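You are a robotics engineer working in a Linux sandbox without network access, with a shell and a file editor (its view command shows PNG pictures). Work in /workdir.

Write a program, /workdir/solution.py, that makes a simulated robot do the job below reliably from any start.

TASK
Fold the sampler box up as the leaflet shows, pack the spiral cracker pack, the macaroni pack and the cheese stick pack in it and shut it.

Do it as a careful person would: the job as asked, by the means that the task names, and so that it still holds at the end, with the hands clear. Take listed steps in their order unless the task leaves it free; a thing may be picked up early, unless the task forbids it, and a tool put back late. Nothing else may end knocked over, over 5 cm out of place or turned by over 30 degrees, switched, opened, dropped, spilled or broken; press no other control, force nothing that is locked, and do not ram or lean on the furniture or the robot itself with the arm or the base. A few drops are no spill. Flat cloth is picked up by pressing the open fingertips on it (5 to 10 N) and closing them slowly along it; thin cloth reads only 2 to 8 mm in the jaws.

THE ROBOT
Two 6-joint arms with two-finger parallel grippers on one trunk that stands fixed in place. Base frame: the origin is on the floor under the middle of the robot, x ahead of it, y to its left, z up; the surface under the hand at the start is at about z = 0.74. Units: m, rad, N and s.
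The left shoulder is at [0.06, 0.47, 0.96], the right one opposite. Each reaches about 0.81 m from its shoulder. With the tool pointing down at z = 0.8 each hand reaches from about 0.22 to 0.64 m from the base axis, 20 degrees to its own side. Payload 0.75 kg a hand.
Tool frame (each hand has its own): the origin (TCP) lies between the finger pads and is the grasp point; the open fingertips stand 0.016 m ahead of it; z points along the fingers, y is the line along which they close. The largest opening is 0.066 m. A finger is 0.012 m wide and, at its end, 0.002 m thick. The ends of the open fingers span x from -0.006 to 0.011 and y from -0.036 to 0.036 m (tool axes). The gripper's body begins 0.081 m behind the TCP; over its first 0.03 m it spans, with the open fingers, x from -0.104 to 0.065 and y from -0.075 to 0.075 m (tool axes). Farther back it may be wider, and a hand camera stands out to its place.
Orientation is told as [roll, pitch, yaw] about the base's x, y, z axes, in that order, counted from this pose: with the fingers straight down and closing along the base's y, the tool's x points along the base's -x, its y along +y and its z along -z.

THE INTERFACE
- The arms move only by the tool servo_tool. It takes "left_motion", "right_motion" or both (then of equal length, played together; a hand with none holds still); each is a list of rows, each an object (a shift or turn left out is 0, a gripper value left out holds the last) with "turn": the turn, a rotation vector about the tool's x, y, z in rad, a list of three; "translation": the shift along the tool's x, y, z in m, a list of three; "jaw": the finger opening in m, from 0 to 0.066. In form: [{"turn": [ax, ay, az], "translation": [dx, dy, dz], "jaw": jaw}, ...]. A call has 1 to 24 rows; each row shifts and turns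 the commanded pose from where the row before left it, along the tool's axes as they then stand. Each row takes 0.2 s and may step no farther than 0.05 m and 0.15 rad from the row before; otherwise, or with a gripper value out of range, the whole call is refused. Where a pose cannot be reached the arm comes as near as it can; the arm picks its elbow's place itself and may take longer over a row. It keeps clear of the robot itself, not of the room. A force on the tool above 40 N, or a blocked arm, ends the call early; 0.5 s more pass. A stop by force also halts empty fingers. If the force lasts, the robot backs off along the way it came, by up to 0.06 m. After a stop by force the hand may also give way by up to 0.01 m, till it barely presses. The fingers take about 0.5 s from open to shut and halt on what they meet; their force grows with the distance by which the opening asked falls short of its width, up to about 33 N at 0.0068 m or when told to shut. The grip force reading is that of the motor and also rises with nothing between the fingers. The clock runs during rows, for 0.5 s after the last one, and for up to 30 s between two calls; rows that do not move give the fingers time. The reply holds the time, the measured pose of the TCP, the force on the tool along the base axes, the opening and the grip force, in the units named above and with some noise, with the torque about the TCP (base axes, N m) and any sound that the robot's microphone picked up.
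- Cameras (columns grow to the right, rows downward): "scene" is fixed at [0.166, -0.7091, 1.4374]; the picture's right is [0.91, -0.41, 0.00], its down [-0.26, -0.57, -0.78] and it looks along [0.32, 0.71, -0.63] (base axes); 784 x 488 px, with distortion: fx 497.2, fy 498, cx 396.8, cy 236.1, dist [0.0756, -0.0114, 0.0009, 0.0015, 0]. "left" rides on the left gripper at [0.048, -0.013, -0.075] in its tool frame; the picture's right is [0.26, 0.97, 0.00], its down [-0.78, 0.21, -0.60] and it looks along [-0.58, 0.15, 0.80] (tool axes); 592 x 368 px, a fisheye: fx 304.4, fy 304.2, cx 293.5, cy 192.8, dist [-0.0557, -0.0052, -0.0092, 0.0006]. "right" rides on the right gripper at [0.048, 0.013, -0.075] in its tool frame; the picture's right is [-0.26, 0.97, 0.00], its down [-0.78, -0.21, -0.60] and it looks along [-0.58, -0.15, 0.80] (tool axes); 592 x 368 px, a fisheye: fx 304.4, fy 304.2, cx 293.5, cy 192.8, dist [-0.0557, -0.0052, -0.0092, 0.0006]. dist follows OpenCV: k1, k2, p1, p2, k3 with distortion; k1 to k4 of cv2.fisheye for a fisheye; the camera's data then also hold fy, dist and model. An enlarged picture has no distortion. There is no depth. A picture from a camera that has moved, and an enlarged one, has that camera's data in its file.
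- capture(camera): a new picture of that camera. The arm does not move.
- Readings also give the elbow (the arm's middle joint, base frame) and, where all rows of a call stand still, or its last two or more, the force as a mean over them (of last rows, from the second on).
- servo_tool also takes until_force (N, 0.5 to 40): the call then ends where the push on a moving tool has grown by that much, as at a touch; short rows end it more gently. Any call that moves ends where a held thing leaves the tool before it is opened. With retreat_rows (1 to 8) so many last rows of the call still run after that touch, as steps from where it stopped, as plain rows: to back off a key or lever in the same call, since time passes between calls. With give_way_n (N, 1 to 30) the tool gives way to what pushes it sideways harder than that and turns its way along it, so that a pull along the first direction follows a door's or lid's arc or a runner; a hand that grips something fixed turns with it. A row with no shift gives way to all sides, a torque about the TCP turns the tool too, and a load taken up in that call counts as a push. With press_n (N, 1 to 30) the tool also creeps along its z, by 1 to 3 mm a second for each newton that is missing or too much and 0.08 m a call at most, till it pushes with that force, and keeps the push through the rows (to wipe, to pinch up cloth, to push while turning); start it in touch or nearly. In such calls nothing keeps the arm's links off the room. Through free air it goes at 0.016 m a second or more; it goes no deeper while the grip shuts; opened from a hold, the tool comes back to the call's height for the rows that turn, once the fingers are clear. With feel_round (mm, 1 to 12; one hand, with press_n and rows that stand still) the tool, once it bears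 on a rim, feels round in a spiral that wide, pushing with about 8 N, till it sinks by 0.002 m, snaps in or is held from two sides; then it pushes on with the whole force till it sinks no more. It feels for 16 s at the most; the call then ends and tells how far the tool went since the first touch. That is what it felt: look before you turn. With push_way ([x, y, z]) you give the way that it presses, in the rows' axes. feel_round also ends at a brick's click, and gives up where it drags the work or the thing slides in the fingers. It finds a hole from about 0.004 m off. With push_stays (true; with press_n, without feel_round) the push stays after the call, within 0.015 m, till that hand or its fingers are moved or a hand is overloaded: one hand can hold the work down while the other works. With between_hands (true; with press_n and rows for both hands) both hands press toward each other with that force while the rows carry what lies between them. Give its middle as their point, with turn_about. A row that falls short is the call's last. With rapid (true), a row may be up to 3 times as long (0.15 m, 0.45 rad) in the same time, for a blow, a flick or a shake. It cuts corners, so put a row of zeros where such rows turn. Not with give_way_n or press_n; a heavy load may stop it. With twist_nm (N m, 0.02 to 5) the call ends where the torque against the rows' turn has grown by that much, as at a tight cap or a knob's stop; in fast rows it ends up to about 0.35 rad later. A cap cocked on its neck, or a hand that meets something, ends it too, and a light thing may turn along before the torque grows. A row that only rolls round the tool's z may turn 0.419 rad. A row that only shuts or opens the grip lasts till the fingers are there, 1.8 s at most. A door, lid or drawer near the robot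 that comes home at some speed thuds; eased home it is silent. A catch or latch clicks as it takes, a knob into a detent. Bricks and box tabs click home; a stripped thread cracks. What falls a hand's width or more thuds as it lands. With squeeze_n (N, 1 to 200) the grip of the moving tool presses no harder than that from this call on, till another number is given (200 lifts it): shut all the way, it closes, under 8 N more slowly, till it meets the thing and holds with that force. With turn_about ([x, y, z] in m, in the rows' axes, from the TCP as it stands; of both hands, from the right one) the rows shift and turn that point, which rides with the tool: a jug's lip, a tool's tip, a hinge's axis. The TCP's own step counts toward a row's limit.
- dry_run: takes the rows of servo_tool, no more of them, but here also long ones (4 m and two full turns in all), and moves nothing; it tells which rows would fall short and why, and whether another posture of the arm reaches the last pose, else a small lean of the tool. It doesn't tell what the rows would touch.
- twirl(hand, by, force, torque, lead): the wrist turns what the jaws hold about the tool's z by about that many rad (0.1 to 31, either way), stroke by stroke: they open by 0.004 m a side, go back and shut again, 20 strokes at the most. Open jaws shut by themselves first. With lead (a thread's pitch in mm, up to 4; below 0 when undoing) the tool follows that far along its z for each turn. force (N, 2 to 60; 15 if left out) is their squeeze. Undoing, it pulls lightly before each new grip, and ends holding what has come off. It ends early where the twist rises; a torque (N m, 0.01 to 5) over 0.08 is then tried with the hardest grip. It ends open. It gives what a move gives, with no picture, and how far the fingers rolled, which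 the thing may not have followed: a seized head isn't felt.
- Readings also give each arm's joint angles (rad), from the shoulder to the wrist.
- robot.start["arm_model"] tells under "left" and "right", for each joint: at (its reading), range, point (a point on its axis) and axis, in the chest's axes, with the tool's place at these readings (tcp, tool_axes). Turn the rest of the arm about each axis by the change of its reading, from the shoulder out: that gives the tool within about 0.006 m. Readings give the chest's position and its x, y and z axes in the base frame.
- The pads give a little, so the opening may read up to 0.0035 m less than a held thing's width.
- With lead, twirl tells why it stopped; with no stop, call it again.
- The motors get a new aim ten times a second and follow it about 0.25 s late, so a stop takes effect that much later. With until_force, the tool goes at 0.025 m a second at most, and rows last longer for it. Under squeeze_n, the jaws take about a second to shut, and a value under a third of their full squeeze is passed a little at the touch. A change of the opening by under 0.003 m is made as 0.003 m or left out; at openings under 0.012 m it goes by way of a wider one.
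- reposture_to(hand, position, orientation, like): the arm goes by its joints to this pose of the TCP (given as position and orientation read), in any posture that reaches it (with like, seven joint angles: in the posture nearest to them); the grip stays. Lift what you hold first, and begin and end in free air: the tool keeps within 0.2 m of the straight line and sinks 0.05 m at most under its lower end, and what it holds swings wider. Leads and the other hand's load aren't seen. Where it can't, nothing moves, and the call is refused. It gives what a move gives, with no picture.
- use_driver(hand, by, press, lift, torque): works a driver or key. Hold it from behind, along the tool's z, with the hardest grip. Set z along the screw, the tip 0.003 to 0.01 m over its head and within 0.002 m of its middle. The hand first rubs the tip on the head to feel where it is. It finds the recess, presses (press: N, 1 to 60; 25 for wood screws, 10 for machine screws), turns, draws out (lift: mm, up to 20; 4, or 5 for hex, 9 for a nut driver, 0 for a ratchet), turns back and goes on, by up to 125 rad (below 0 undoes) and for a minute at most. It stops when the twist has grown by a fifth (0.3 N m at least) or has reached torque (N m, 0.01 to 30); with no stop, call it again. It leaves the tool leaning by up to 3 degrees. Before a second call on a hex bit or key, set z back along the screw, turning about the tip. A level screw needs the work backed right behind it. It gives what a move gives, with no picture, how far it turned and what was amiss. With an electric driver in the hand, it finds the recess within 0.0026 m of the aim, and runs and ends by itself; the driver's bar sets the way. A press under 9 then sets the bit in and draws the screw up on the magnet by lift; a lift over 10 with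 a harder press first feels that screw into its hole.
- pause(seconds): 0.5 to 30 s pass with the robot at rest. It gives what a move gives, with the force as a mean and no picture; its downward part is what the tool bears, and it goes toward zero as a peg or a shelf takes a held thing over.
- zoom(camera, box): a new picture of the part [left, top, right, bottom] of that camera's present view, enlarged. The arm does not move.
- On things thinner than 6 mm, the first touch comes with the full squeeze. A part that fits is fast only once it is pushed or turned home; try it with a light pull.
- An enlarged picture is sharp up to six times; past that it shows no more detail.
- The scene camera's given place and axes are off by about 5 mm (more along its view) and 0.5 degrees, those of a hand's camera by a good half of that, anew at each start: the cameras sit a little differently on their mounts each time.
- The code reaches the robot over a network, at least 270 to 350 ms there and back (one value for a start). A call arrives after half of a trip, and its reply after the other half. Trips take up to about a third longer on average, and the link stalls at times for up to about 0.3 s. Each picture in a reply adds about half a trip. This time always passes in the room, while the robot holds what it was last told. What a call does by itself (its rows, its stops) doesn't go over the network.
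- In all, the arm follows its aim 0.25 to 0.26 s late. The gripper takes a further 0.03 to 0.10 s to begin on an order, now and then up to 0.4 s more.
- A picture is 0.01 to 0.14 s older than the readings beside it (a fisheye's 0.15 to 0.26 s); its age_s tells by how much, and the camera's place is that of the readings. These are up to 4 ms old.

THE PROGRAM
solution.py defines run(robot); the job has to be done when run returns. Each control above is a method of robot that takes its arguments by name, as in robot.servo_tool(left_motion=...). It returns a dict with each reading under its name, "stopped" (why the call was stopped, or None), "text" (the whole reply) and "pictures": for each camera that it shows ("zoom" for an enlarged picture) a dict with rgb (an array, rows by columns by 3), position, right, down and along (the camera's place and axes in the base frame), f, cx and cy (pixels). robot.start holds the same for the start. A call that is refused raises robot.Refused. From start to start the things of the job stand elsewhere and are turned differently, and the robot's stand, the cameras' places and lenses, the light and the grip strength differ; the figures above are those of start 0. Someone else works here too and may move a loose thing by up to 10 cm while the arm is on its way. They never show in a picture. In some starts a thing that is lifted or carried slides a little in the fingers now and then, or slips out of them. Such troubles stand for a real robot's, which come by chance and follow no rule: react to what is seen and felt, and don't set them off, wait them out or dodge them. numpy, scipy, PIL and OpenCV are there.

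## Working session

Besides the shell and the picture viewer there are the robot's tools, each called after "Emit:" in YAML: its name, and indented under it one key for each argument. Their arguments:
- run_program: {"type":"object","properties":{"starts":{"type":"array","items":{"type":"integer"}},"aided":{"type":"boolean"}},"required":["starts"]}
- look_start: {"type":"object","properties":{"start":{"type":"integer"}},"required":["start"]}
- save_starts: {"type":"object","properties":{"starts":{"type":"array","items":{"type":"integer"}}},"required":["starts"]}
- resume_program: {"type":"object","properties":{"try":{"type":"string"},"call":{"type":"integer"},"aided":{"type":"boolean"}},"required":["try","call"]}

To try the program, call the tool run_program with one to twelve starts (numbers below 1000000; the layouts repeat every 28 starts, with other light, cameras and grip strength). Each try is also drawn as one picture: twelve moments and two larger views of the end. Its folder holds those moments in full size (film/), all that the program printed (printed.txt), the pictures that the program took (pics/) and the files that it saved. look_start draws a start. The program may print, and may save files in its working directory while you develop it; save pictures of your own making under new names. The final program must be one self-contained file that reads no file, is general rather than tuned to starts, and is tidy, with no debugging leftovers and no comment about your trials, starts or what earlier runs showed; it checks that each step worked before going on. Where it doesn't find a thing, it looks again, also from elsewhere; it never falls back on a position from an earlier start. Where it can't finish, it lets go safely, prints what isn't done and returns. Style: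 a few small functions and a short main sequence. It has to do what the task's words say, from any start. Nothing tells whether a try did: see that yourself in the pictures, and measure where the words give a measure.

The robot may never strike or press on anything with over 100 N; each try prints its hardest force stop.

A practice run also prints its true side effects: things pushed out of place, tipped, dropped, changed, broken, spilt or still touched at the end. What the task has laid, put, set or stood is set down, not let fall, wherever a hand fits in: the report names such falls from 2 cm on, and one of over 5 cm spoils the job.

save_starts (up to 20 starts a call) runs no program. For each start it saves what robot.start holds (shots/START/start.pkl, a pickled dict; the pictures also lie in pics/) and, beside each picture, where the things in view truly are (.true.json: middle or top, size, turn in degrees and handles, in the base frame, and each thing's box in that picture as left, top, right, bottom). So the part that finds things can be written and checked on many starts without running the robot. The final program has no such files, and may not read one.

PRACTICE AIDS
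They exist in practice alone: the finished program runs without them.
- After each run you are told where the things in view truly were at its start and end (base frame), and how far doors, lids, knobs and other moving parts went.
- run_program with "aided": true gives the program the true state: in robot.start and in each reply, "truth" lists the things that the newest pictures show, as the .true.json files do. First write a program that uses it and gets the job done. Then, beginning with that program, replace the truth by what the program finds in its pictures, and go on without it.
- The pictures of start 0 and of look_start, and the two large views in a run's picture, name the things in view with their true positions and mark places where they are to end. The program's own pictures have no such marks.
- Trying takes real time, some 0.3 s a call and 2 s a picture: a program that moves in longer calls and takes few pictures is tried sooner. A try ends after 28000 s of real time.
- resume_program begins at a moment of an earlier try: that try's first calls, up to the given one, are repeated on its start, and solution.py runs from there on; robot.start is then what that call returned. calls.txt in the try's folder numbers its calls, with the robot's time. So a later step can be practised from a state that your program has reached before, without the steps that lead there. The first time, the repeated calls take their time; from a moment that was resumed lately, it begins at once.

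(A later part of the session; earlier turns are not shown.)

```bash
cd /workdir && cat src/4_moves.py
```

```text
# ---------------------------------------------------------------------------------------------- looking

def viewpoint(arm, eye, target, roll):
    """The hand pose that has its camera at eye, looking at target."""
    mount = axes(unit(vec(-0.58, 0.15 * arm.side, 0.8)), vec(0.26 * arm.side, 0.97, 0))
    R = axes(unit(target - eye), spin(roll) @ V) @ mount.T
    return rigid(eye + R @ vec(-0.048, 0.013 * arm.side, 0.075 + TIP), R)


def look(arm, eye, target):
    """A view of target from eye or, where the arm does not get there, from nearer its own side."""
    things = arm.rig.things()
    for share in (0, 0.15, 0.3, 0.5):
        spot = eye + share * (vec(0.33, 0.4 * arm.side, 1.05) - eye)
        poses = [viewpoint(arm, spot, target, roll) for roll in range(-180, 180, 30)]
        postures = [(arm.at_ease(T, 0.025, things=things), T) for T in poses]
        options = [(np.abs(q - arm.aim).max(), T) for q, T in postures if q is not None]
        if options:
            arm.travel(min(options, key=lambda option: option[0])[1])
            break
    return View(arm.rig, arm)


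def inspect(arm, eye=(0, 0, 240), target=(0, -30, 0), needed=()):
    """Look at the box, also from elsewhere, till its place and the needed creases' angles are known."""
    rig, views = arm.rig, []
    lift(arm)
    for aside in ((0, 0, 0), (-90, 40 * arm.side, 20), (60, 90 * arm.side, 0), (-40, -60 * arm.side, 60)):
        views.append(look(arm, *apply(rig.box, np.array([vec(*eye) + aside, target]) / 1000)))
        if not fit_box(rig, views):
            believed, rig.place = rig.place, rough_place(rig, views[-1:])
            if not fit_box(rig, views):
                rig.place = believed
                continue
        if rig.disturbed:
            search_angles(rig, views)
            fit_box(rig, views, set(rig.disturbed))
        if not rig.disturbed.intersection(needed):
            return
    raise Trouble('the box cannot be made out')


def locate(arm):
    """Follow the box's small shifts from where the hand is, or else from above."""
    if not fit_box(arm.rig, [View(arm.rig, arm)]):
        here = moved(arm.tip(), 50)
        inspect(arm)
        arm.travel(here)


def check(arm, name, low, high, eye, target):
    """See that a crease has come to rest between low and high."""
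    inspect(arm, eye, target, [name])
    require(low <= arm.rig.angles[name] <= high, f'the {name} stands at {arm.rig.angles[name]:.0f} degrees')


def calibration_poses(arm):
    """Eight views of the blank from postures that differ as much as they can."""
    rig, random, found = arm.rig, np.random.default_rng(0), []
    for _ in range(1500):
        target = apply(rig.box, random.uniform((-0.03, -0.05, 0), (0.03, 0.08, 0)) - 0.12 * V * (arm.side < 0))
        eye = target + random.uniform((-0.2, -0.05, 0.17), (0.08, 0.25, 0.27)) * (1, arm.side, 1)
        T = viewpoint(arm, eye, target, random.uniform(-100, 100))
        q = arm.at_ease(T, 0.035) if T[2, 2] < -0.45 and T[2, 3] > TABLE + 0.075 else None
        if q is not None and abs(q[3]) < 1.3 and len(found) < 100:
            found.append((q * (2, 2, 1.5, 1.5, 1.5, 0.6), T))
        if len(found) == 100:
            break
    require(len(found) >= 8, 'the blank lies out of reach')
    chosen = [max(found, key=lambda option: option[1][2, 3])]
    while len(chosen) < 8:
        chosen.append(max(found, key=lambda option: min(norm(option[0] - q) for q, _ in chosen)))
    return [T for _, T in chosen]


def survey(rig):
    """Find the blank and the table, and calibrate both arms and their cameras on the blank's outline."""
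    views = [View(rig), View(rig, rig.left), View(rig, rig.right)]
    rig.play({arm: arm.plan([parked(arm)]) for arm in rig.arms})
    views.append(View(rig))
    rig.place = rough_place(rig, views)
    measure_table(rig, views)
    rig.leaflet = rig.edge + 0.335, -1, 1
    fits = {}

    def add(view, *reaches):
        fit = fit_camera(rig, view, reaches)
        if fit:
            fits[view] = fit
            adjust(rig, fits)

    for view in views[::3]:
        add(view, 10, 6, 4, 3)
    for arm in rig.arms:
        for T in calibration_poses(arm):
            arm.travel(T)
            add(View(rig, arm), 40, 25, 15, 8, 4, 3)
        park(arm)
    fits = {view: fit for view in fits for fit in [fit_camera(rig, view, (4, 3, 2), (0.003, 0.015))] if fit}
    misfits = adjust(rig, fits)
    for arm in rig.arms:
        good = [view for view in fits if view.arm is arm and misfits[view] < 40]
        require(len(good) >= 6, f'the {arm.name} camera does not see the blank where the other views do')
        rig.colours[arm.name] = np.median([view.colour for view in good], 0)
    measure_table(rig, [view for view in fits if view.arm] + [View(rig, arm) for arm in rig.arms])


def find_pack(rig, name):
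    """Look where a pack was last seen, then all over the table."""
    spots = [rig.packs[name][:3, 3]] if name in rig.packs else []
    spots += [vec(rig.edge + 0.22, y, TABLE) for y in sorted((0.35, -0.35, 0.1, -0.1, 0.55, -0.55),
                                                             key=lambda y: abs(y - spots[0][1]) if spots else 0)]
    for spot in spots:
        arm = rig.left if spot[1] > 0 else rig.right
        park(arm.other)
        view = look(arm, spot + vec(-0.08, 0, 0.27), spot)
        found = {pack: fit_pack(rig, view, pack) for pack in LABELS}
        rig.packs.update({pack: T for pack, T in found.items() if T is not None})
        if found[name] is not None:
            return
    raise Trouble(f'the {name} cannot be found')


# ---------------------------------------------------------------------------------------------- handling

def parked(arm):
    return rigid(vec(0.3, 0.42 * arm.side, 1.0), DOWN)


def lift(arm):
    """Stop pushing and rise above the walls."""
    here, arm.holds = arm.tip(), None
    if here[2, 3] < TABLE + 0.08:
        arm.go([here, moved(here, 95 - 1000 * (here[2, 3] - TABLE))])


def park(arm):
    if norm(gap(arm.tip(), parked(arm))[:3]) > 0.05:
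        lift(arm)
        arm.travel(parked(arm))


def bear(arm, T, force):
    """Press down at T with about that force; return the push that it takes."""
    push = force - 9
    arm.go([T, (T, None, push)])
    for _ in range(3):
        if force - arm.force[2] < 2.5:
            break
        push += min(force - arm.force[2], 8)
        arm.go([(T, None, push)])
    return push


def press(arm, T, force, jaw):
    arm.travel(moved(T, 70), jaw)
    arm.go([moved(T, 7)])
    arm.settle(2)
    bear(arm, T, force)


def hold(arm, v, slant, jaw=44):
    """Pin the box to the table with the open fingertips, at v on its centre line."""
    if arm.holds != v:
        lift(arm)
        park(arm.other)
        press(arm, arm.rig.pose((0, v, 3.5), lean(0, slant * arm.side), -U * arm.side), 24, jaw)
        arm.holds = v


def grip_card(arm, way, squeeze, name):
    arm.go(way, squeeze_n=squeeze)
    require(1 < arm.width < 5, f'the fingers missed the {name}')


def drag_spot(arm, ends):
    """The hand's poses at both ends of a drag, with a fingertip on a panel that still lies flat."""
    rig = arm.rig
    rows = (-200, -160, -250) if arm.side < 0 else (160, 110, 40) if rig.angles['front wall'] < 10 else (-10,)
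    for v, u in grid(rows, (0, 50, -50)).reshape(-1, 2):
        poses = [rigid(apply(T, vec(u, v, 3.5) / 1000), axes(lean(0, 15 * arm.side), -U * arm.side)) for T in ends]
        if all(T[0, 3] > rig.edge + 0.03 and arm.at_ease(moved(T, z), 0.02, 0) is not None
               for T in poses for z in (0, 70)):
            return poses
    raise Trouble('the blank lies out of reach')


def drag(rig, goal):
    """Slide the box to the place goal under a fingertip of each hand."""
    for arm in rig.arms:
        park(arm)
    spots = {arm: drag_spot(arm, (rig.box, lying(goal))) for arm in rig.arms}
    for arm, (start, _) in spots.items():
        arm.travel(moved(start, 70), 0)
    believed = rig.place
    locate(rig.right)
    if np.abs((rig.place - believed) * (1, 1, 0.2)).max() > 0.005:
        return
    rig.play({arm: arm.plan([moved(start, 7), start, (start, None, 7)]) for arm, (start, _) in spots.items()})
    rig.play({arm: arm.plan([(end, None, 7)] * 2, 10) for arm, (_, end) in spots.items()})
    for _ in range(2):
        pushes = {arm: arm.push + 700 * gap(end, arm.tip())[:3] * (1, 1, 0) for arm, (_, end) in spots.items()}
        rig.play({arm: arm.plan([(end, None, pushes[arm])]) for arm, (_, end) in spots.items()})
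    rig.play({arm: arm.plan([arm.tip(), moved(arm.tip(), 90)]) for arm in rig.arms})
    rig.place = goal
    park(rig.right)
    inspect(rig.left)


def bring_box(rig, nearest=0.372, farthest=0.41):
    """See that the box lies square before the robot, with its middle between these x."""
    for _ in range(5):
        x, y, yaw = rig.place
        if nearest <= x <= farthest and abs(y - WORK_Y) < 0.012 and abs(yaw) < radians(3):
            return
        goal = vec(np.clip(WORK_X, nearest + 0.006, farthest - 0.006), WORK_Y, 0)
        clear_way(rig, goal)
        drag(rig, goal)
    raise Trouble('the box does not slide into place')


def make_room(rig, end):
    """Bring the box to where a hand fits beside its far or near edge, with table under the fingers."""
    if end == 'far':
        farthest = min(0.393, rig.leaflet[0] - 0.175)
        bring_box(rig, min(0.372, farthest - 0.02), farthest)
    else:
        nearest = max(0.376, rig.edge + 0.088)
        bring_box(rig, nearest, max(0.41, nearest + 0.02))


class Crease:
    """The moves by which one hand raises a flat panel.  Points are (outward from the hinge, up)."""

    def __init__(self, arm, name, hinge, outward, length, y, slant=0):
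        self.arm, self.rig, self.name, self.length = arm, arm.rig, name, length
        self.hinge, self.outward, self.upright = vec(*hinge, 0), outward, axes(lean(0, slant * arm.side), y)

    def outer(self, point, tilt=0, jaw=66):
        """The hand pose with the outer fingertip at point, tilted toward the hinge."""
        R = rotation(np.cross(self.outward, Z) * radians(tilt))
        middle = self.hinge + self.outward * point[0] + Z * point[1] - R @ self.outward * jaw / 2
        return self.rig.box @ rigid(middle / 1000, R @ self.upright)

    def inner(self, point, tilt, jaw):
        return self.outer(vec(*point) + jaw * polar(tilt), tilt, jaw)

    def edge(self, angle, inset=0):
        """A point on the panel's underside, inset from its free edge."""
        return vec(0, 1.5) + polar(angle) * (self.length - inset) + polar(angle - 90) * 1.5

    def force(self, angle, newtons):
        along, up = polar(angle) * newtons
        return self.rig.box[:3, :3] @ (self.outward * along + Z * up)

    def felt_angle(self):
        T = inv(self.rig.box) @ self.arm.tip()
        finger = 1000 * T[:3, 3] + T[:3, 1] * np.sign(T[:3, 1] @ self.outward) * self.arm.width / 2 - self.hinge
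        return np.degrees(np.arctan2(finger[2] - 1.5, finger @ self.outward)) + 1.5

    def pinch(self, top, tilt, inset):
        """Pin the card behind the crease, close the other finger on the panel's edge and roll the edge up."""
        arm, span = self.arm, self.length + inset - 1
        wide = min(66, span + 9)
        at = lambda tilt, jaw, z=0: self.inner((-inset, 3.5 + z), tilt, jaw)
        arm.go([(at(tilt, wide, 20), wide), at(tilt, wide, 7)])
        arm.settle()
        push = bear(arm, at(tilt, wide), 28)
        arm.go([(at(tilt, span + slack), 0, push) for slack in (5, 2, 0, 0, 0)], squeeze_n=12)
        arm.go([(at(t, span - t / 10), 0, push) for t in (0, 3, 6, 10, 15, *range(20, top - 2, 6), top)])
        held, here, wide = arm.width > span - 15 and arm.grip > 2, arm.tip(), min(66, arm.width + 9)
        aside = here[:3, 1] * np.sign(here[:3, 1] @ self.rig.box[:3, :3] @ self.outward) * (wide - arm.width) / 2
        arm.go([(here, 0, arm.push / 2), (moved(here, 0, aside), wide, 2),
                *[(moved(here, z, aside), wide) for z in (2, 4, 12)], (moved(here, 20, aside), 66)])
        return held

    def break_in(self, tops, inset):
        """Pinch the panel up twice, so that a finger fits under its edge."""
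        good = 0
        for tilt in (-2.3, -2.3, -1.5, -3, -2, -1, -2.3):
            good += self.pinch(tops[good], tilt, inset)
            self.rig.disturb({self.name: 9 * good})
            locate(self.arm)
            if good == 2:
                return
        raise Trouble(f'the {self.name} slips out of the pinch')

    def stand_up(self, tops=(24, 30), inset=8):
        """Lead the panel's edge along its arc with the outer finger till it stands upright."""
        arm = self.arm
        arm.travel(self.inner((-7, 70), 0, 66), 66)
        locate(arm)
        if self.rig.angles[self.name] < 28:
            self.break_in(tops, inset)
        start = min(self.rig.angles[self.name], 50)
        under = self.edge(start)[1] - 4 if start < 28 else 14
        arc = [t for t in (*np.arange(start + 4, 55, 5), 60, 70, 80, 90) if t > start]
        self.rig.disturb({self.name: 50})
        arm.go([self.outer((self.length + 7, 40), 10), self.outer((self.length + 6, 9))])
        arm.settle()
        arm.go([self.outer((self.length + 2, 4.5))] +
               [(self.outer(self.edge(t) - (0, np.interp(t, (55, 80), (under, 16)))), 66, self.force(180, 2 + 2 * (t < 65)))
                for t in (start, start, *arc)])

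    def pushing(self, angle, newtons=0):
        return self.outer(self.edge(angle, 13), -4), 66, self.force(angle + 90, newtons)

    def ease_back(self, top):
        self.arm.go([self.pushing(t) for t in np.linspace(top, 95, 4)] +
                    [self.outer(self.edge(80)), self.outer(self.edge(80) + (0, 30))])

    def take_as_handle(self, pose, squeeze):
        """Close the jaws on the upright panel, with the outer finger staying at pose(jaw)."""
        grip_card(self.arm, [(pose(jaw), jaw) for jaw in (55, 44, 33, 22, 11, 3, 0, 0, 0)], squeeze, self.name)
```

```bash
cd /workdir && cat src/5_steps.py
```

```text
# ---------------------------------------------------------------------------------------------- the packs

def choose_grip(arm, source, goals, sideways):
    """The most upright grip on a pack that is in easy reach where it lies and at a goal, and that goal."""
    leans = grid(sideways, (0, 10, -10, 20, -20, 30, -30)).reshape(-1, 2)
    for u, v in sorted(leans, key=lambda angles: 3 * abs(angles[0]) + abs(angles[1])):
        for y in (U, -U):
            grip = rigid(Z * (12 + 0.3 * abs(u)) / 1000, axes(lean(u, v), y))
            fits = lambda T: all(arm.at_ease(moved(T @ grip, z), 0.02) is not None for z in (0, 70))
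            if fits(source):
                for goal in (goal @ rigid(np.zeros(3), spin(turn)) for goal in goals for turn in (0, 180)):
                    if fits(goal):
                        return grip, goal
    return None


def pick_up(rig, name, goals, sideways):
    """Lift a pack and bring it above one of the goals.  Returns the arm and its pose there, or None if out of reach."""
    for _ in range(4):
        source = rig.packs[name]
        arm = rig.left if source[1, 3] > 0 else rig.right
        park(arm.other)
        choice = choose_grip(arm, source, goals, sideways)
        if choice is None:
            return None
        arm.travel(moved(source @ choice[0], 70), 66)
        seen = fit_pack(rig, View(rig, arm), name)
        if seen is None:
            find_pack(rig, name)
            continue
        rig.packs[name] = seen = seen @ rigid(np.zeros(3), spin(180 * (seen[:3, 0] @ source[:3, 0] < 0)))
        if norm(gap(seen, source) * (1, 1, 1, 0.1, 0.1, 0.1)) < 0.025:
            break
    else:
        raise Trouble(f'the {name} keeps moving')
    grip, goal = choice
    arm.go([moved(seen @ grip, 28)])
    arm.settle()
    arm.go([seen @ grip])
    arm.go([(seen @ grip, 0)] * 6, squeeze_n=15)
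    require(25 < arm.width < 42, f'the fingers missed the {name}')
    del rig.packs[name]
    arm.loaded = True
    try:
        arm.go([moved(seen @ grip, 75)])
        require(arm.width > 25, f'the {name} slipped out of the fingers')
        arm.travel(moved(goal @ grip, 80))
        arm.go([moved(goal @ grip, 35)])
        arm.settle()
        require(arm.width > 25, f'the {name} slipped out of the fingers')
    finally:
        rig.packs[name], arm.loaded = goal, False
    return arm, goal @ grip


def set_down(arm, T, height=1):
    """Lower the held pack to T and open the fingers a little."""
    arm.go([moved(T, 15), moved(T, height), moved(T, height)])
    arm.go([(moved(T, height), arm.width + 5)] * 3)


def work_area(rig, goal):
    """Points of the table that the box sweeps on its way to goal, and that the hands need around it there."""
    places = [*np.linspace(rig.place, goal, 8), *(goal + grid((-0.03, 0.03), (-0.02, 0.02), [0]).reshape(-1, 3))]
    return np.vstack([box_points(place, rig.angles) for place in places])[:, :2]


def set_aside(rig, name, area):
    """Move a pack to the nearest free spot that is in easy reach."""
    here = rig.packs[name]
    side = np.sign(here[1, 3])
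    spots = grid(rig.edge + np.arange(0.075, 0.37, 0.015), side * np.arange(0.2, 0.62, 0.015), [TABLE]).reshape(-1, 3)
    others = [apply(T, PACK_POINTS)[:, :2] for pack, T in rig.packs.items() if pack != name]
    free = ((cdist(spots[:, :2], area).min(1) > 0.09) & (cdist(spots[:, :2], np.vstack(others)).min(1) > 0.09) &
            (rig.ends[0] + 0.075 < spots[:, 1]) & (spots[:, 1] < rig.ends[1] - 0.075) & (rig.room(spots) > 0.11) &
            (norm(spots[:, :2] - (0.06, 0.47 * side), axis=1) < 0.53) & (spots[:, 0] > 0.3))
    spots = sorted(spots[free], key=lambda spot: norm(spot - here[:3, 3]))[:12:2]
    carried = pick_up(rig, name, [rigid(spot, here[:3, :3]) for spot in spots], (0, 8, -8, 16, -16, 24, -24))
    require(carried, f'there is no way to move the {name}')
    arm, T = carried
    set_down(arm, T)
    arm.go([(moved(T, 3), 60), moved(T, 85)])
    find_pack(rig, name)


def clear_way(rig, goal):
    """Move the packs that lie in the box's way to goal."""
    area = work_area(rig, goal)
    for _ in range(7):
        gaps = {name: cdist(apply(T, PACK_POINTS)[:, :2], area).min() for name, T in rig.packs.items()}
        name = min(gaps, key=gaps.get)
        if gaps[name] > 0.022:
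            return
        set_aside(rig, name, area)
    raise Trouble('the packs stay in the way')


def push_outward(arm, T, out):
    """Tip the open hand inward and slide the pack that it stands over toward the side wall."""
    box = arm.rig.box

    def pose(u, z, tilt, jaw):
        R = rotation(np.cross(out, Z) * radians(tilt))
        return box @ rigid((out * u + vec(0, PACK_V, z) + R @ out * jaw / 2) / 1000, R @ (inv(box) @ T)[:3, :3]), jaw

    arm.go([pose(14, 20, 12, 44), pose(14, 21, 25, 46), pose(34, 21, 25, 46), pose(34, 21, 25, 46),
            pose(28, 30, 25, 46), pose(20, 85, 15, 46)], 12)


def is_packed(rig, name):
    u, v, z = apply(inv(rig.box) @ rig.packs[name], PACK_POINTS).T * 1000
    return np.abs(u).max() < 79 and -78 < v.min() and v.max() < 64


def put_in(rig, name, slot):
    """Put a pack in the box: at its far side (slot 1), its near side (-1) or between them (0)."""
    find_pack(rig, name)
    if not is_packed(rig, name):
        goals = [rig.box @ rigid(vec(36 * slot, PACK_V, 3) / 1000)]
        carried = pick_up(rig, name, goals, [0])
        if carried is None:
            set_aside(rig, name, work_area(rig, rig.place))
            carried = pick_up(rig, name, goals, [0])
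        require(carried, f'the {name} is out of reach')
        arm, T = carried
        set_down(arm, T, 1 if slot else 5)
        if slot:
            push_outward(arm, T, slot * U)
        inspect(arm)
        find_pack(rig, name)
    require(is_packed(rig, name), f'the {name} does not lie in the box')


# ---------------------------------------------------------------------------------------------- the box

def find_packs(rig):
    for name in LABELS:
        if name not in rig.packs:
            find_pack(rig, name)


def fold_side(rig, end):
    name, out = f'{end} side', OUTWARD[end]
    make_room(rig, end)
    hold(rig.right, -50, 20, 38)
    crease = Crease(rig.left, name, (86.5 * out, 45), out * U, 51.5, -U, 8.5)
    crease.stand_up()
    rig.disturb({name: 91, f'{end} front ear': -35, f'{end} back ear': -35})
    rig.left.go([crease.pushing(t, 4) for t in np.linspace(105, 156, 6)])
    for force in (13, 16, 19, 22):
        rig.left.go([crease.pushing(156, force)] * 5)
        if crease.felt_angle() > 154:
            break
    rig.pause(6)
    crease.ease_back(156)
    check(rig.left, name, 88, 98, (-10 * out, 50, 230), (50 * out, 10, 0))


def fold_ear(rig, end, wall):
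    """Take an ear in the jaws and turn it about its crease."""
    name, out, way = f'{end} {wall} ear', OUTWARD[end], 1 if wall == 'front' else -1
    arm = rig.left if wall == 'front' else rig.right
    bring_box(rig, *((0.372, 0.393) if end == 'far' else (0.378, 0.41)))
    hold(arm.other, -150 * way, 15)

    def at(angle, z=0):
        point = panel_point(name, {f'{end} side': 91, name: angle}, 118 * out, 120 * way, 1.5)
        return rig.pose(point + z * Z, lean(-6 * (end == 'far'), 7 * way), spin(angle * out * way) @ U * out * way)

    start = np.clip(rig.angles[name], -12, 90)
    arm.travel(at(start, 50), 62 if start < 45 else 30)
    locate(arm)
    arm.go([at(start)])
    rig.disturb({name: 92})
    grip_card(arm, [(at(start), 0)] * 4, 20, name)
    arm.go([at(angle) for angle in np.linspace(start, 159, int(160 - start) // 6 + 1)])
    rig.pause(6)
    arm.go([at(angle) for angle in np.linspace(159, 96, 11)] + [(at(96), 20)] * 3 + [at(96, 45)])
    check(arm, name, 87, 105, (-80 * out, 20 * way, 190), (50 * out, 60 * way, 20))


def inner_point(front, bend, inset, z):
    """A point of the inner wall, with the front wall at one angle and the two creases above it bent by another."""
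    top = max(bend / 7, bend - 120)
    return panel_point('inner wall', {'front wall': front, 'wall top': top, 'inner wall': bend - top},
                       0, 188.4 - inset, z)


def raise_front(rig):
    """Stand the inner wall up and raise the front wall by it."""
    arm = rig.left
    bring_box(rig)
    hold(rig.right, -112, 25)
    crease = Crease(arm, 'inner wall', (0, 132.5), V, 55.9, V)
    crease.stand_up((32, 37), 4.5)
    crease.take_as_handle(lambda jaw: rig.pose(inner_point(0, 90, 16, 0), -Z, V, jaw), 20)
    at = lambda front, bend: rig.pose(inner_point(front, bend, 16, 1.5), lean(0, 90 - front - bend), V)
    rig.disturb({'front wall': 50, 'inner wall': 30})
    arm.go([at(front, 90 - 0.75 * front) for front in np.linspace(0, 92, 13)])
    rig.pause(6)
    arm.go([at(front, 48.6 - 0.3 * front) for front in np.linspace(92, 54, 5)] + [(at(54, 32), 20)] * 3 +
           [moved(at(54, 32), 35)])
    check(arm, 'front wall', 35, 70, (-150, 130, 170), (0, 80, 20))


def roll_front_over(rig):
    """Roll the inner wall over the ears, squeeze the double wall and press its top till the tabs click."""
    arm = rig.left
    hold(rig.right, -112, 25)

    def at(front, bend, slant, outside=None, inset=18, off=0):
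        point = inner_point(front, bend, inset, -1.5 - off) + 45 * U
        jaw = (outside - point[1]) / np.cos(radians(slant)) if outside else 56
        return rig.pose(point, lean(0, slant), V, -jaw), jaw

    arm.travel(moved(at(52, 32, 25, off=14)[0], 50), 56)
    locate(arm)
    arm.go([at(52, 32, 25, off=14)])
    arm.settle()
    rig.disturb({'front wall': 90, 'wall top': 90, 'inner wall': 90})
    arm.go([at(52, 32, 25), at(70, 48, 25), at(85, 70, 25), at(90, 90, 25, 98), at(90, 105, 25, 90),
            at(90, 120, 22, 85)], 12)
    wall = rig.pose((45, 83.5, 20), lean(10, 0), V, 10)
    arm.go([at(90, 135, 18, 84, 16), at(90, 150, 12, 84, 14), at(90, 165, 5, 84, 14), (wall, 12)] + [(wall, 0)] * 3,
           5, squeeze_n=200)
    lift(rig.right)
    top = rig.pose((-55, 77.5, 56), lean(-22, -25), spin(315) @ V)
    press(rig.right, top, 18, 0)
    arm.go([(wall, 0, 6)] * 4, squeeze_n=9)
    for push in (16, 20, 24, 28):
        rig.right.go([(top, None, push)])
        if 'click' in rig.heard:
            break
    here = arm.tip()
    arm.go([(here, 0)] + [(here, 66)] * 3, squeeze_n=200)
    rig.right.go([(top, None, push + 3)])
    park(rig.right)
    check(arm, 'front wall', 84, 96, (0, 20, 230), (0, 30, 0))
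    rig.disturbed -= {'wall top', 'inner wall'}
    rig.angles.update({'wall top': 89, 'inner wall': 91})


def fold_back_and_flap(rig):
    """Raise the back wall by the flap, then lay the lid back, which folds the flap in."""
    arm = rig.right
    bring_box(rig)
    hold(rig.left, -10, 20, 66)
    crease = Crease(arm, 'flap', (0, -285.6), -V, 42.9, V)
    crease.stand_up()
    point = lambda back, flap, z: panel_point('flap', {'back wall': back, 'flap': flap}, 0, -312.5, z)
    crease.take_as_handle(lambda jaw: rig.pose(point(0, 90, 0), -Z, V, -jaw), 15)

    def at(back, flap):
        along, up = polar(back) * back / 30
        return rig.pose(point(back, flap, 1.5) + (0, -along, up), lean(0, back + flap - 90), V)

    rig.disturb({'back wall': 4, 'flap': 56})
    arm.go([at(back, 90 - back) for back in np.linspace(0, 90, 18)])
    require(arm.width > 1, 'the flap slipped out of the fingers')
    arm.go([at(back, 100 - back / 0.9) for back in np.linspace(90, 0, 18)])
    rig.pause(6)
    arm.go([at(0, flap) for flap in (90, 80, 70)] + [(at(0, 70), 30)] * 3 + [moved(at(0, 70), 60, -15 * V)])
    check(arm, 'flap', 42, 75, (-60, -290, 220), (0, -220, 0))


def fold_wing(rig, end):
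    name, out = f'{end} wing', OUTWARD[end]
    make_room(rig, end)
    hold(rig.left, -126, 20)
    crease = Crease(rig.right, name, (82 * out, -232), out * U, 43.3, U, 5.7)
    crease.stand_up((24, 27))
    rig.disturb({name: 93, 'back wall': 2})
    rig.right.go([crease.pushing(t, np.interp(t, (105, 175), (3, 9))) for t in (*np.linspace(105, 175, 7), 175, 175, 175)])
    crease.ease_back(170)
    check(rig.right, name, 87, 106, (-10 * out, -240, 230), (40 * out, -190, 0))


def steady_box(rig):
    """Press on the front wall, so that the box does not tip while its lid comes up."""
    if rig.left.holds is None:
        park(rig.right)
        press(rig.left, rig.pose((0, 77, 55), lean(0, 35), -U), 16, 44)
        rig.left.holds = 77


def raise_lid(rig):
    """Swing the lid up by its near wing, so that it stays high enough for a finger to get behind it."""
    arm = rig.right
    bring_box(rig)
    lift(rig.left)
    steady_box(rig)

    def at(back, z=0):
        point = panel_point('near wing', {'back wall': back, 'near wing': 91}, -112, -205, 1.5)
        return rig.pose(point + z * Z, lean(0, 0.56 * back - 25), U)

    start = np.clip(rig.angles['back wall'] - 2, 2, 20)
    arm.travel(at(start, 50), 36)
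    arm.go([at(start)])
    rig.disturb({'back wall': 24})
    grip_card(arm, [(at(start), 0)] * 4, 8, 'near wing')
    arm.go([at(back) for back in np.linspace(start, 72, 13)])
    rig.pause(5)
    arm.go([at(back) for back in np.linspace(72, 36, 6)] + [(at(36), 24)] * 3 + [moved(at(36), 50, 30 * V)])
    arm.go([moved(arm.tip(), 40)])
    check(arm, 'back wall', 16, 60, (-130, -220, 300), (0, -130, 40))


def shut_lid(rig):
    """Push the lid over with one hand while the other sweeps its flap in behind the front wall."""
    left, right = rig.arms
    steady_box(rig)

    def behind(back, lid, off=0):
        point = panel_point('lid', {'back wall': back, 'lid': lid}, 0, -252, -3 - off)
        return rig.pose(point, lean(0, 0.17 * lid - 55), U)

    def sweeping(v, z, slant, newtons=0):
        return rig.pose((0, v, z), lean(0, slant), -U), None, rig.box[:3, 1] * -newtons

    back, lid = max(15, rig.angles['back wall'] - 10), np.clip(rig.angles['lid'] - 5, 0, 45)
    start = behind(back, lid)
    right.travel(moved(start, 160, -110 * V) if back + lid < 60 else start @ rigid(-0.08 * Z), 0)
    rig.disturb({'back wall': 89, 'lid': 92, 'flap': 88})
    right.go([start @ rigid(-0.08 * Z), start])
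    right.go([behind(b, lid) for b in np.linspace(back, 90, 12)] + [behind(90, t) for t in np.linspace(lid, 50, 8)])
    left.holds = None
    left.go([left.tip(), sweeping(80, 62, 35), sweeping(108, 64, 18)])
    right.go([behind(90, t) for t in np.linspace(50, 72, 5)])
    left.settle()
    right.settle()
    for ways in ([(v, 65, 18, t) for v, t in zip((*np.linspace(100, 66, 8), 66, 66), (*np.linspace(71, 63, 8), 63, 63))],
                 np.linspace((66, 65, 18, 65), (68, 60, 26, 74), 6), np.linspace((68, 60, 26, 76), (74, 60, 32, 82), 4)):
        rig.play({left: left.plan([sweeping(v, z, slant, 2.5) for v, z, slant, _ in ways]),
                  right: right.plan([behind(90, t) for *_, t in ways])})
    left.go([sweeping(85, 62, 32), sweeping(115, 100, 32)])
    right.go([behind(90, 85), behind(90, 90, -2), behind(90, 90, -2)])
    require(gap(right.tip(), behind(90, 90))[2] < 0.012, 'the lid does not go down')
    right.settle()
    rig.pause(6)
    park(right)
    check(left, 'lid', 84, 100, (-60, 170, 170), (0, 0, 40))


def withdraw(rig):
    """Let go of whatever the hands hold and take them clear."""
    for arm in sorted(rig.arms, key=lambda arm: arm.holds is not None):
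        here = arm.tip()
        if here[2, 3] < 0.96:
            arm.go([here] + [(here, min(66, arm.width + 20) if arm.grip > 2 else None)] * 3)
            arm.go([here @ rigid(-0.04 * Z)])
        park(arm)


def persist(rig, step, *arguments):
    """Try a step till it has worked, looking afresh after each failure."""
    for attempt in range(4):
        try:
            if attempt and step is not survey:
                inspect(rig.left, needed=())
            return step(rig, *arguments)
        except Trouble:
            withdraw(rig)
            if attempt == 3:
                raise


STEPS = [
    ('find the blank', survey),
    ('find the packs', find_packs),
    *[(f'fold the {end} side up', fold_side, end) for end in OUTWARD],
    *[(f'fold the {end} {wall} ear in', fold_ear, end, wall) for wall in ('front', 'back') for end in OUTWARD],
    ('raise the front wall', raise_front),
    ('roll the inner wall over', roll_front_over),
    ('fold the back wall and the flap', fold_back_and_flap),
    *[(f'fold the {end} wing in', fold_wing, end) for end in OUTWARD],
    *[(f'put the {name} in', put_in, name, slot) for name, slot in zip(LABELS, (1, -1, 0))],
    ('raise the lid', raise_lid),
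    ('shut the lid', shut_lid),
]


def run(robot):
    rig = Rig(robot)
    for number, (_, step, *arguments) in enumerate(STEPS):
        try:
            persist(rig, step, *arguments)
        except (Trouble, robot.Refused) as trouble:
            print(f'Stopped: {trouble}. Not done:', '; '.join(what for what, *_ in STEPS[number:]))
            return
    withdraw(rig)
    print('The box is folded, packed and shut.')
```

```bash
cd /workdir && cat dev/fake.py; cat dev/l.sh; cat dev/m.py; cat dev/b.sh; grep -n "def " dev/core.py | head -80; sed -n '/def follow_truth/,/^def /p' dev/core.py dev/steps.py
```

```text
# offline kinematic check: python3 dev/fake.py exp.py  (exp defines run(robot); load() is patched)
import sys,os
os.chdir('/tmp'); src=open('/workdir/dev/core.py').read()+open(sys.argv[1] if sys.argv[1][0]=='/' else '/workdir/'+sys.argv[1]).read()
G={'__name__':'sol'}; exec(compile(src,'sol','exec'),G); np=G['np']; Rig=G['Rig']; HANDS=G['HANDS']; gap=G['gap']
stat={}
def note(k,v): stat[k]=min(stat.get(k,9),v)
def play(s,rows,**kw):
    n=max(len(v) for v in rows.values())
    for i in range(n):
        for h in rows:
            a=s[h]; q,jaw=rows[h][min(i,len(rows[h])-1)]; d=gap(a.fk(q)[0],a.fk(a.qc)[0])
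            note('-dq',-np.abs(q-a.qc).max()); note('-row',-max(np.linalg.norm(d[:3])/0.05,np.linalg.norm(d[3:])/0.15))
            a.qc=q
            if jaw is not None: a.width=jaw
        for h in rows:
            a=s[h]; q=a.qc if (i<n-1 and not np.any(a.F)) else a.qd; note('lim',np.minimum(q-a.lim[:,0],a.lim[:,1]-q).min()); note('q4',q[4]); note('elbow',q[2])
            _,P,F=s.cloud(a,q,a.width); note('hands',s.apart(a,q,a.width,s[HANDS[h=='left']].qd)); note('plat',np.maximum(P[:,0]-0.18,P[:,2]-0.833).min())
            leaf=s.room; note('leaf',min(leaf(P),leaf(F)-0.035)); note('body',P[:120,2].min()-0.74)
    for h in rows: s[h].q=s[h].qd; s[h].told=s[h].fk(s[h].q)[0]; s[h].force=-s[h].F*1.4
    s.n+=1; s.r['time_s']+=0.2*n+0.9
def show(s,tag,*hs):
    lim={'-dq':-0.3,'-row':-1,'lim':0.1,'q4':0.3,'elbow':0.3,'hands':0.012,'plat':0.015,'leaf':0.02,'body':0.005}
    bad={k:round(v,3) for k,v in stat.items() if v<lim[k]}; stat.clear()
    if bad or '-v' in sys.argv: print(tag.split()[0],*[f'{h[0]}{np.round(s[h].q,2)}' for h in hs],*[f'{k}={v}' for k,v in bad.items()])
G['Rig'].text=''
class R:
    def pause(s,seconds): return None
Rig.play=play; Rig.show=show; Rig.zoom_at=lambda *a:None; Rig.save=lambda s,n:print('--',n,round(s.r['time_s'])); Rig.take=lambda s,r:None; Rig.look=lambda *a:None
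G['log']=lambda *a:print(*a) if str(a[0]).startswith(('UNR','TIGHT','#')) else None; G['follow_truth']=lambda r:None; G['FAKE']=True
G['note']=lambda r,h,t:show(r,t,h)
G['pinch_']=G['pinch']; G['pinch']=lambda *a,**k:G['pinch_'](*a,**k) or True
G['run'](R())
#!/bin/bash
d=$(ls -dt /workdir/runs/* | head -1); echo $d $(date +%H:%M); cat $d/log.txt | sed -e 's/F.backear/Fb/;s/N.backear/Nb/;s/F.frontear/Ff/;s/N.frontear/Nf/;s/F.side/F/;s/N.side/N/;s/F.lidwing/Fw/;s/N.lidwing/Nw/;s/walltop/top/;s/lidflap/flap/;s/ \(front=\(89\|90\)\|inner=\(8[6-9]\|9[0-2]\)\|top=\(8[89]\|9[0-2]\)\|[FN][fb]\?=\(89\|9[0-4]\)\)\b//g;s/  */ /g;s/\[ /[/g' | grep -E "${3:-.}" | cut -c1-${1:-220} | tail -${2:-80}
#!/usr/bin/env python3
# montage of the last run's pics: m.py [-r run] [-c cols] [-w width] idx...
import sys,glob,os
from PIL import Image, ImageDraw
a=sys.argv[1:]; run=sorted(glob.glob('/workdir/runs/*'),key=os.path.getmtime)[-1]; cols=2; w=784
while a and a[0] in('-r','-c','-w'):
    k=a.pop(0); v=a.pop(0)
    if k=='-r': run=glob.glob(f'/workdir/runs/{int(v):03d}_*')[0] if v.isdigit() else v
    if k=='-c': cols=int(v)
    if k=='-w': w=int(v)
fs=sorted(glob.glob(run+'/pics/*.png'))
fs=[f for f in fs if not os.path.basename(f).startswith('000')]
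if a:
    sel=[]
    for x in a:
        if ':' in x:
            i,j=x.split(':'); sel+=fs[int(i or 0):int(j) if j else None]
        else: sel.append(fs[int(x)])
    fs=sel
h=int(w*488/784); rows=(len(fs)+cols-1)//cols
W=Image.new('RGB',(w*cols,h*rows))
for i,f in enumerate(fs):
    im=Image.open(f); k=min(w/im.size[0],h/im.size[1]); im=im.resize((int(im.size[0]*k),int(im.size[1]*k)),Image.LANCZOS)
    ImageDraw.Draw(im).text((4,4),os.path.basename(f),fill=(255,0,0)); W.paste(im,(i%cols*w,i//cols*h))
W.save('/workdir/pics/m.png'); print(run,len(fs))
#!/bin/bash
cd /workdir; cat dev/core.py "$@" > solution.py
5:def log(*a):
9:def rv2R(v): return cv2.Rodrigues(np.asarray(v,float))[0]
10:def R2rv(R): return Rot.from_matrix(R).as_rotvec()
11:def rpy2R(o): return Rot.from_euler('xyz',o).as_matrix()@DOWN
12:def unit(v): v=np.asarray(v,float); return v/np.linalg.norm(v)
13:def yawR(a): return rv2R([0,0,a])
14:def frame(z,y):
16:def T_(p,R=np.eye(3)):
18:def about(p,v): R=rv2R(v); return T_(p-R@p,R)
19:def app(T,P): return np.asarray(P)@T[:3,:3].T+T[:3,3]
21:def gap(T,U): return np.r_[T[:3,3]-U[:3,3],R2rv(T[:3,:3]@U[:3,:3].T)]
22:def nudge(T,x): return T_(T[:3,3]+x[:3],rv2R(x[3:])@T[:3,:3])
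23:def flatT(b): return T_([b[0],b[1],TABLE],yawR(b[2]))
25:def camT(c): return T_(c['position'],np.column_stack([c['right'],c['down'],c['along']]))
26:def project(c,T,P):
40:    def __init__(s,name,start):
45:    def sync(s): s.cmd=s.told; s.qc=s.qd=s.q; s.F=np.zeros(3); s.bias=np.zeros(6); s.way=np.zeros(6)
46:    def read(s,r):
49:    def fk(s,q,x=None):
55:    def ik(s,T,q,x=None,n=40):
63:    def true(s): return s.fk(s.q,s.x)[0]
64:    def goal(s): return s.fk(s.qd,s.x)[0]@T_([0,0,TIP])
65:    def tip(s): return s.true()@T_([0,0,TIP])
66:    def camera(s,q,mount,x): return s.fk(q,x)[0]@nudge(mount,x[12:])
68:def mirror(P): return [(-u,v) for u,v in P[::-1]]
69:def sym(P): return P+mirror(P)
86:def flat_mask(res,pad=0.05):
90:def flat_outline(step=0.005):
103:def chroma(rgb):
105:def table_colour(rgb):
110:def sample(im,px):
113:    def __init__(s,c,arm=None):
117:def coarse_blank(views,poses,z=0.743):
131:def find_edges(v,T,P,N,reach):
142:def fit_camera(v,T,reaches,sig=(0.02,0.1)):
154:def hand_boxes(w):
161:def hand_points(w):
163:def hand_distance(T,w,P):
165:def table_edge(views,poses):
172:    def __init__(s,robot):
175:    def __getitem__(s,h): return s.arms[h]
177:    def box(s): return flatT(s.places[-1])
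178:    def take(s,r):
181:    def look(s,name):
183:    def cam(s,v,x=None):
186:    def add(s,v,reaches):
188:    def solve(s):
202:    def refit(s):
206:    def plan(s,a,way,step,rstep):
219:    def play(s,rows,**kw):
246:    def cloud(s,a,q,w=0.066):
248:    def apart(s,a,q,w,qb):
252:    def room(s,P):
255:    def clearance(s,a,q,floor=TABLE,w=0.066):
258:    def posture(s,a,T):
266:    def joint_rows(s,a,q0,q1):
273:    def route(s,a,T,floor):
284:    def travel(s,floor=0.80,jaw=None,**T):
288:    def go(s,step=0.028,rstep=0.1,kw={},**ways): s.play({h:s.plan(s[h],w if isinstance(w,list) else [w],step,rstep) for h,w in ways.items()},**kw)
289:    def settle(s,*hands,tol=0.0012,n=3):
300:    def truth(s): return {t['name'].replace('sampler box ',''):t for t in s.r.get('truth') or []}
301:    def angles(s): return ' '.join(f"{k.replace('right ','N.').replace('left ','F.').replace(' wall','').replace(' ','')}={t['now']:.0f}" for k,t in sorted(s.truth().items()) if abs(t.get('now',0))>=1)
302:    def show(s,tag,*hs):
308:    def zoom_at(s,P,size):
311:    def save(s,name):
313:def todict(s):
315:def load(robot,path):
323:def aim(h,eye,target,roll):
327:def reachable(a,T,q=None):
330:def calibrate(rig):
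349:def lean(u=0,v=0):
352:def at(rig,p,z,y): return rig.box@T_(np.array(p,float)/1000,frame(z,y))
354:def true_place(rig):
360:def follow_truth(rig):
364:def pose(B,p,z,y,w=0):
368:def press(rig,force,jaw=0.0,**T):
372:def lift_off(rig,*hs,up=0.07):
374:def drag(rig,goal,force=7):
382:def tips(rig,h):
384:def tb(rig): b=rig.truth().get('sampler box'); return (b['centre'][:2],b['yaw']) if b else ''
def follow_truth(rig):
    if not hasattr(rig,'gauge'): rig.gauge=rig.places[0]-true_place(rig); log('gauge',rig.gauge)
    rig.places.append(true_place(rig)+rig.gauge)
rad=np.radians
def pose(B,p,z,y,w=0):
```

```bash
cd /workdir && cat dev/steps_054.py
```

```text
def back_wall(rig,h='right'):
    c=Crease(rig,h,(0,-285.6),(0,-1),V_,42.9,lv=0); crease(c); stand_up(c)
    at=lambda b,f,z=1.5,out=0:app(panel_T('flap',dict(back=b,flap=f)),A(0,-328.5+16,z))+out*A(0,-np.cos(rad(b)),np.sin(rad(b)))
    rig.go(**{h:[(pose(rig.box,at(0,90,0),-Z_,V_,-w/1000),w/1000) for w in(55,44,33,22,11,3,0,0,0)]},kw=dict(squeeze_n=15)); note(rig,h,'grip')
    P=lambda b,f:pose(rig.box,at(b,f,out=b/30),lean(0,b+f-90),V_)
    rig.go(**{h:[P(b,90-b) for b in np.linspace(0,90,18)]}); note(rig,h,'back wall')
    rig.go(**{h:[P(b,100-b*10/9) for b in np.linspace(90,0,18)]}); note(rig,h,'flap')
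    rig.take(rig.robot.pause(seconds=6))
    rig.go(**{h:[P(0,f) for f in(90,80,70)]+[(P(0,70),0.03)]*3+[nudge(P(0,70),A(0,-0.015,0.06,0,0,0))]}); note(rig,h,'off')
def wings(rig,h='right'):
    lift_off(rig,'left',up=0.09); hold(rig,'left',(0,-126),20,jaw=0.044)
    for sg in(1,-1):
        c=Crease(rig,h,(82*sg,-232),(sg,0),U_,43.3,lv=0.1); crease(c,(24,27)); stand_up(c); P=lambda t:c.outer(c.edge(t,13),-4,66)
        rig.go(**{h:[(P(t),0.066,c.force(t+90,np.interp(t,[105,175],[3,9]))) for t in(*np.linspace(105,175,7),175,175,175)]}); note(rig,h,f'top {c.angle():.0f}')
        rig.go(**{h:[P(t) for t in np.linspace(170,95,4)]+[c.outer(c.edge(80),0,66),c.outer(c.edge(80)+A(0,30),0,66)]}); note(rig,h,'back'); follow_truth(rig)
    lift_off(rig,'left',up=0.09); hold(rig,'left',(0,-10),20,jaw=0.066)
def back_up(rig,h='right'):
    def P(b,z=0): return pose(rig.box,app(panel_T('near_wing',dict(back=b,near_wing=91)),A(-112,-205,1.5))+Z_*z,lean(0,-25+b*0.56),U_)
    rig.travel(floor=0.80,jaw=0.036,**{h:P(2,50)}); rig.go(**{h:P(2)}); note(rig,h,'astride')
    rig.go(**{h:[(P(2),0.0)]*4},kw=dict(squeeze_n=8)); note(rig,h,'grip')
    rig.go(**{h:[P(b) for b in np.linspace(2,72,13)]}); note(rig,h,'up')
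    rig.take(rig.robot.pause(seconds=5))
    rig.go(**{h:[P(b) for b in np.linspace(72,36,6)]+[(P(36),0.024)]*3+[nudge(P(36),A(0,0.03,0.05,0,0,0))]}); note(rig,h,'off')
def shut(rig,h='right'):
    def P(b,l,out=0): return pose(rig.box,app(panel_T('lid',dict(back=b,lid=l)),A(0,-252,-3-out)),lean(0,-55+l*0.17),U_)
    L=lambda v,z,ln:pose(rig.box,(0,v,z),lean(0,ln),-U_)
    press(rig,16,0.044,left=L(77,55,35)); note(rig,'left','hold'); back_up(rig)
    T=P(15,0); rig.go(**{h:nudge(rig[h].goal(),A(0,0,0.04,0,0,0))}); rig.travel(floor=0.91,jaw=0.0,**{h:nudge(T,A(0,-0.11,0.16,0,0,0))}); rig.go(**{h:[T@T_([0,0,-0.08]),T]}); note(rig,h,'behind')
    rig.go(**{h:[P(b,0) for b in np.linspace(15,90,12)]+[P(90,l) for l in np.linspace(0,50,8)]}); note(rig,h,'lid 50')
    T=rig['left'].tip(); rig.go(left=[T,L(80,62,35),L(108,64,18)]); rig.go(**{h:[P(90,l) for l in np.linspace(50,72,5)]}); rig.settle('left',h); note(rig,h,'lid 72'); rig.save('lid72'); tuck(rig)
def tuck(rig,h='right'):
    def P(b,l,out=0): return pose(rig.box,app(panel_T('lid',dict(back=b,lid=l)),A(0,-252,-3-out)),lean(0,-55+l*0.17),U_)
    L=lambda v,z,ln:pose(rig.box,(0,v,z),lean(0,ln),-U_)
    F=rig.box[:3,:3]@A(0,-2.5,0)
    rig.go(left=[(L(v,65,18),None,F) for v in(*np.linspace(100,66,8),66,66)],right=[P(90,l) for l in(*np.linspace(71,63,8),63,63)]); note(rig,'left','horn')
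    rig.go(left=[(L(v,z,ln),None,F) for v,z,ln in zip(np.linspace(66,68,6),np.linspace(65,60,6),np.linspace(18,26,6))],right=[P(90,l) for l in np.linspace(65,74,6)]); note(rig,'left','lid 74')
    rig.go(left=[(L(v,60,ln),None,F) for v,ln in zip(np.linspace(68,74,4),np.linspace(26,32,4))],right=[P(90,l) for l in np.linspace(76,82,4)]); note(rig,'left','lid 82')
    rig.go(left=[L(85,62,32),L(115,100,32)]); note(rig,h,'alone')
    T=P(90,90,-1); rig.go(**{h:[P(90,85),T]+[(T,None,4)]*3}); note(rig,h,'press'); rig.take(rig.robot.pause(seconds=8)); note(rig,h,'held')
    lift_off(rig,h,up=0.12); note(rig,h,'off'); rig.take(rig.robot.pause(seconds=10)); note(rig,h,'later'); rig.zoom_at(app(rig.box,A(0,-0.02,0.06)),0.3)
def grasps(rig,h,src,dst,side):
    """hand poses in the pack's frame, best first, that the arm reaches at both ends"""
    a=rig[h]
    for su,sv in sorted(((su,sv) for su in side for sv in(0,10,-10,20,-20,30,-30)),key=lambda t:3*abs(t[0])+abs(t[1])):
        for k in(1,-1):
            G=T_(A(0,0,0.012),frame(lean(su,sv),k*U_))
            for turn in(0,np.pi):
                D=dst@T_(np.zeros(3),yawR(turn)); qs=[rig.posture(a,nudge(T@G,A(0,0,z,0,0,0))) for T in(src,D) for z in(0,0.08)]
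                if all(e<1e-3 and q[2]>0.5 and q[4]>0.3 and abs(q[5])<2.85 and abs(q[3])<1.5 and rig.clearance(a,q,0.73)>0.012 for q,e in qs): yield G,D
def packs_log(rig): log('   ',{k[:4]:(t['centre'],t['yaw'],t['size']) for k,t in rig.truth().items() if 'pack' in k})
def pack_in(rig,h,src,side):
    G,D=next(grasps(rig,h,src,rig.box@T_(A(36*side,-12,3)/1000),(0,))); up=lambda T,z:nudge(T@G,A(0,0,z,0,0,0))
    rig.travel(floor=0.78,jaw=0.066,**{h:up(src,0.07)}); rig.go(**{h:up(src,0.028)}); rig.settle(h); rig.go(**{h:up(src,0)})
    rig.go(**{h:[(up(src,0),0.0)]*6},kw=dict(squeeze_n=15)); note(rig,h,'grip')
    rig.go(**{h:up(src,0.075)}); rig.travel(floor=0.815,**{h:up(D,0.07)}); rig.go(**{h:up(D,0.035)}); rig.settle(h); note(rig,h,'over')
    z=0.001 if side else 0.006; w=rig[h].width+0.005; way=[(up(D,z),w)]*3
    rig.go(**{h:[up(D,0.015),up(D,z),up(D,z)]}); note(rig,h,'down')
    if side:
        y=(D@G)[:3,1]; k=np.sign(y@rig.box[:3,0]); P=lambda u,z,ln,w:(pose(rig.box,(u*side,-12,z),lean(-ln*side,0),U_*k,-side*k*w/1000),w/1000)
        way+=[P(14,20,12,44),P(14,21,25,46),P(34,21,25,46),P(34,21,25,46),P(28,30,25,46),P(20,85,15,46)]
    else: way+=[up(D,0.025),up(D,0.08)]
    rig.go(step=0.012,**{h:way}); note(rig,h,'set'); packs_log(rig)
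def true_pack(rig,name):
    t=rig.truth()[name]; return flatT([*(np.array(t['centre'][:2])+rig.gauge[:2]),rad(t['yaw'])])
```

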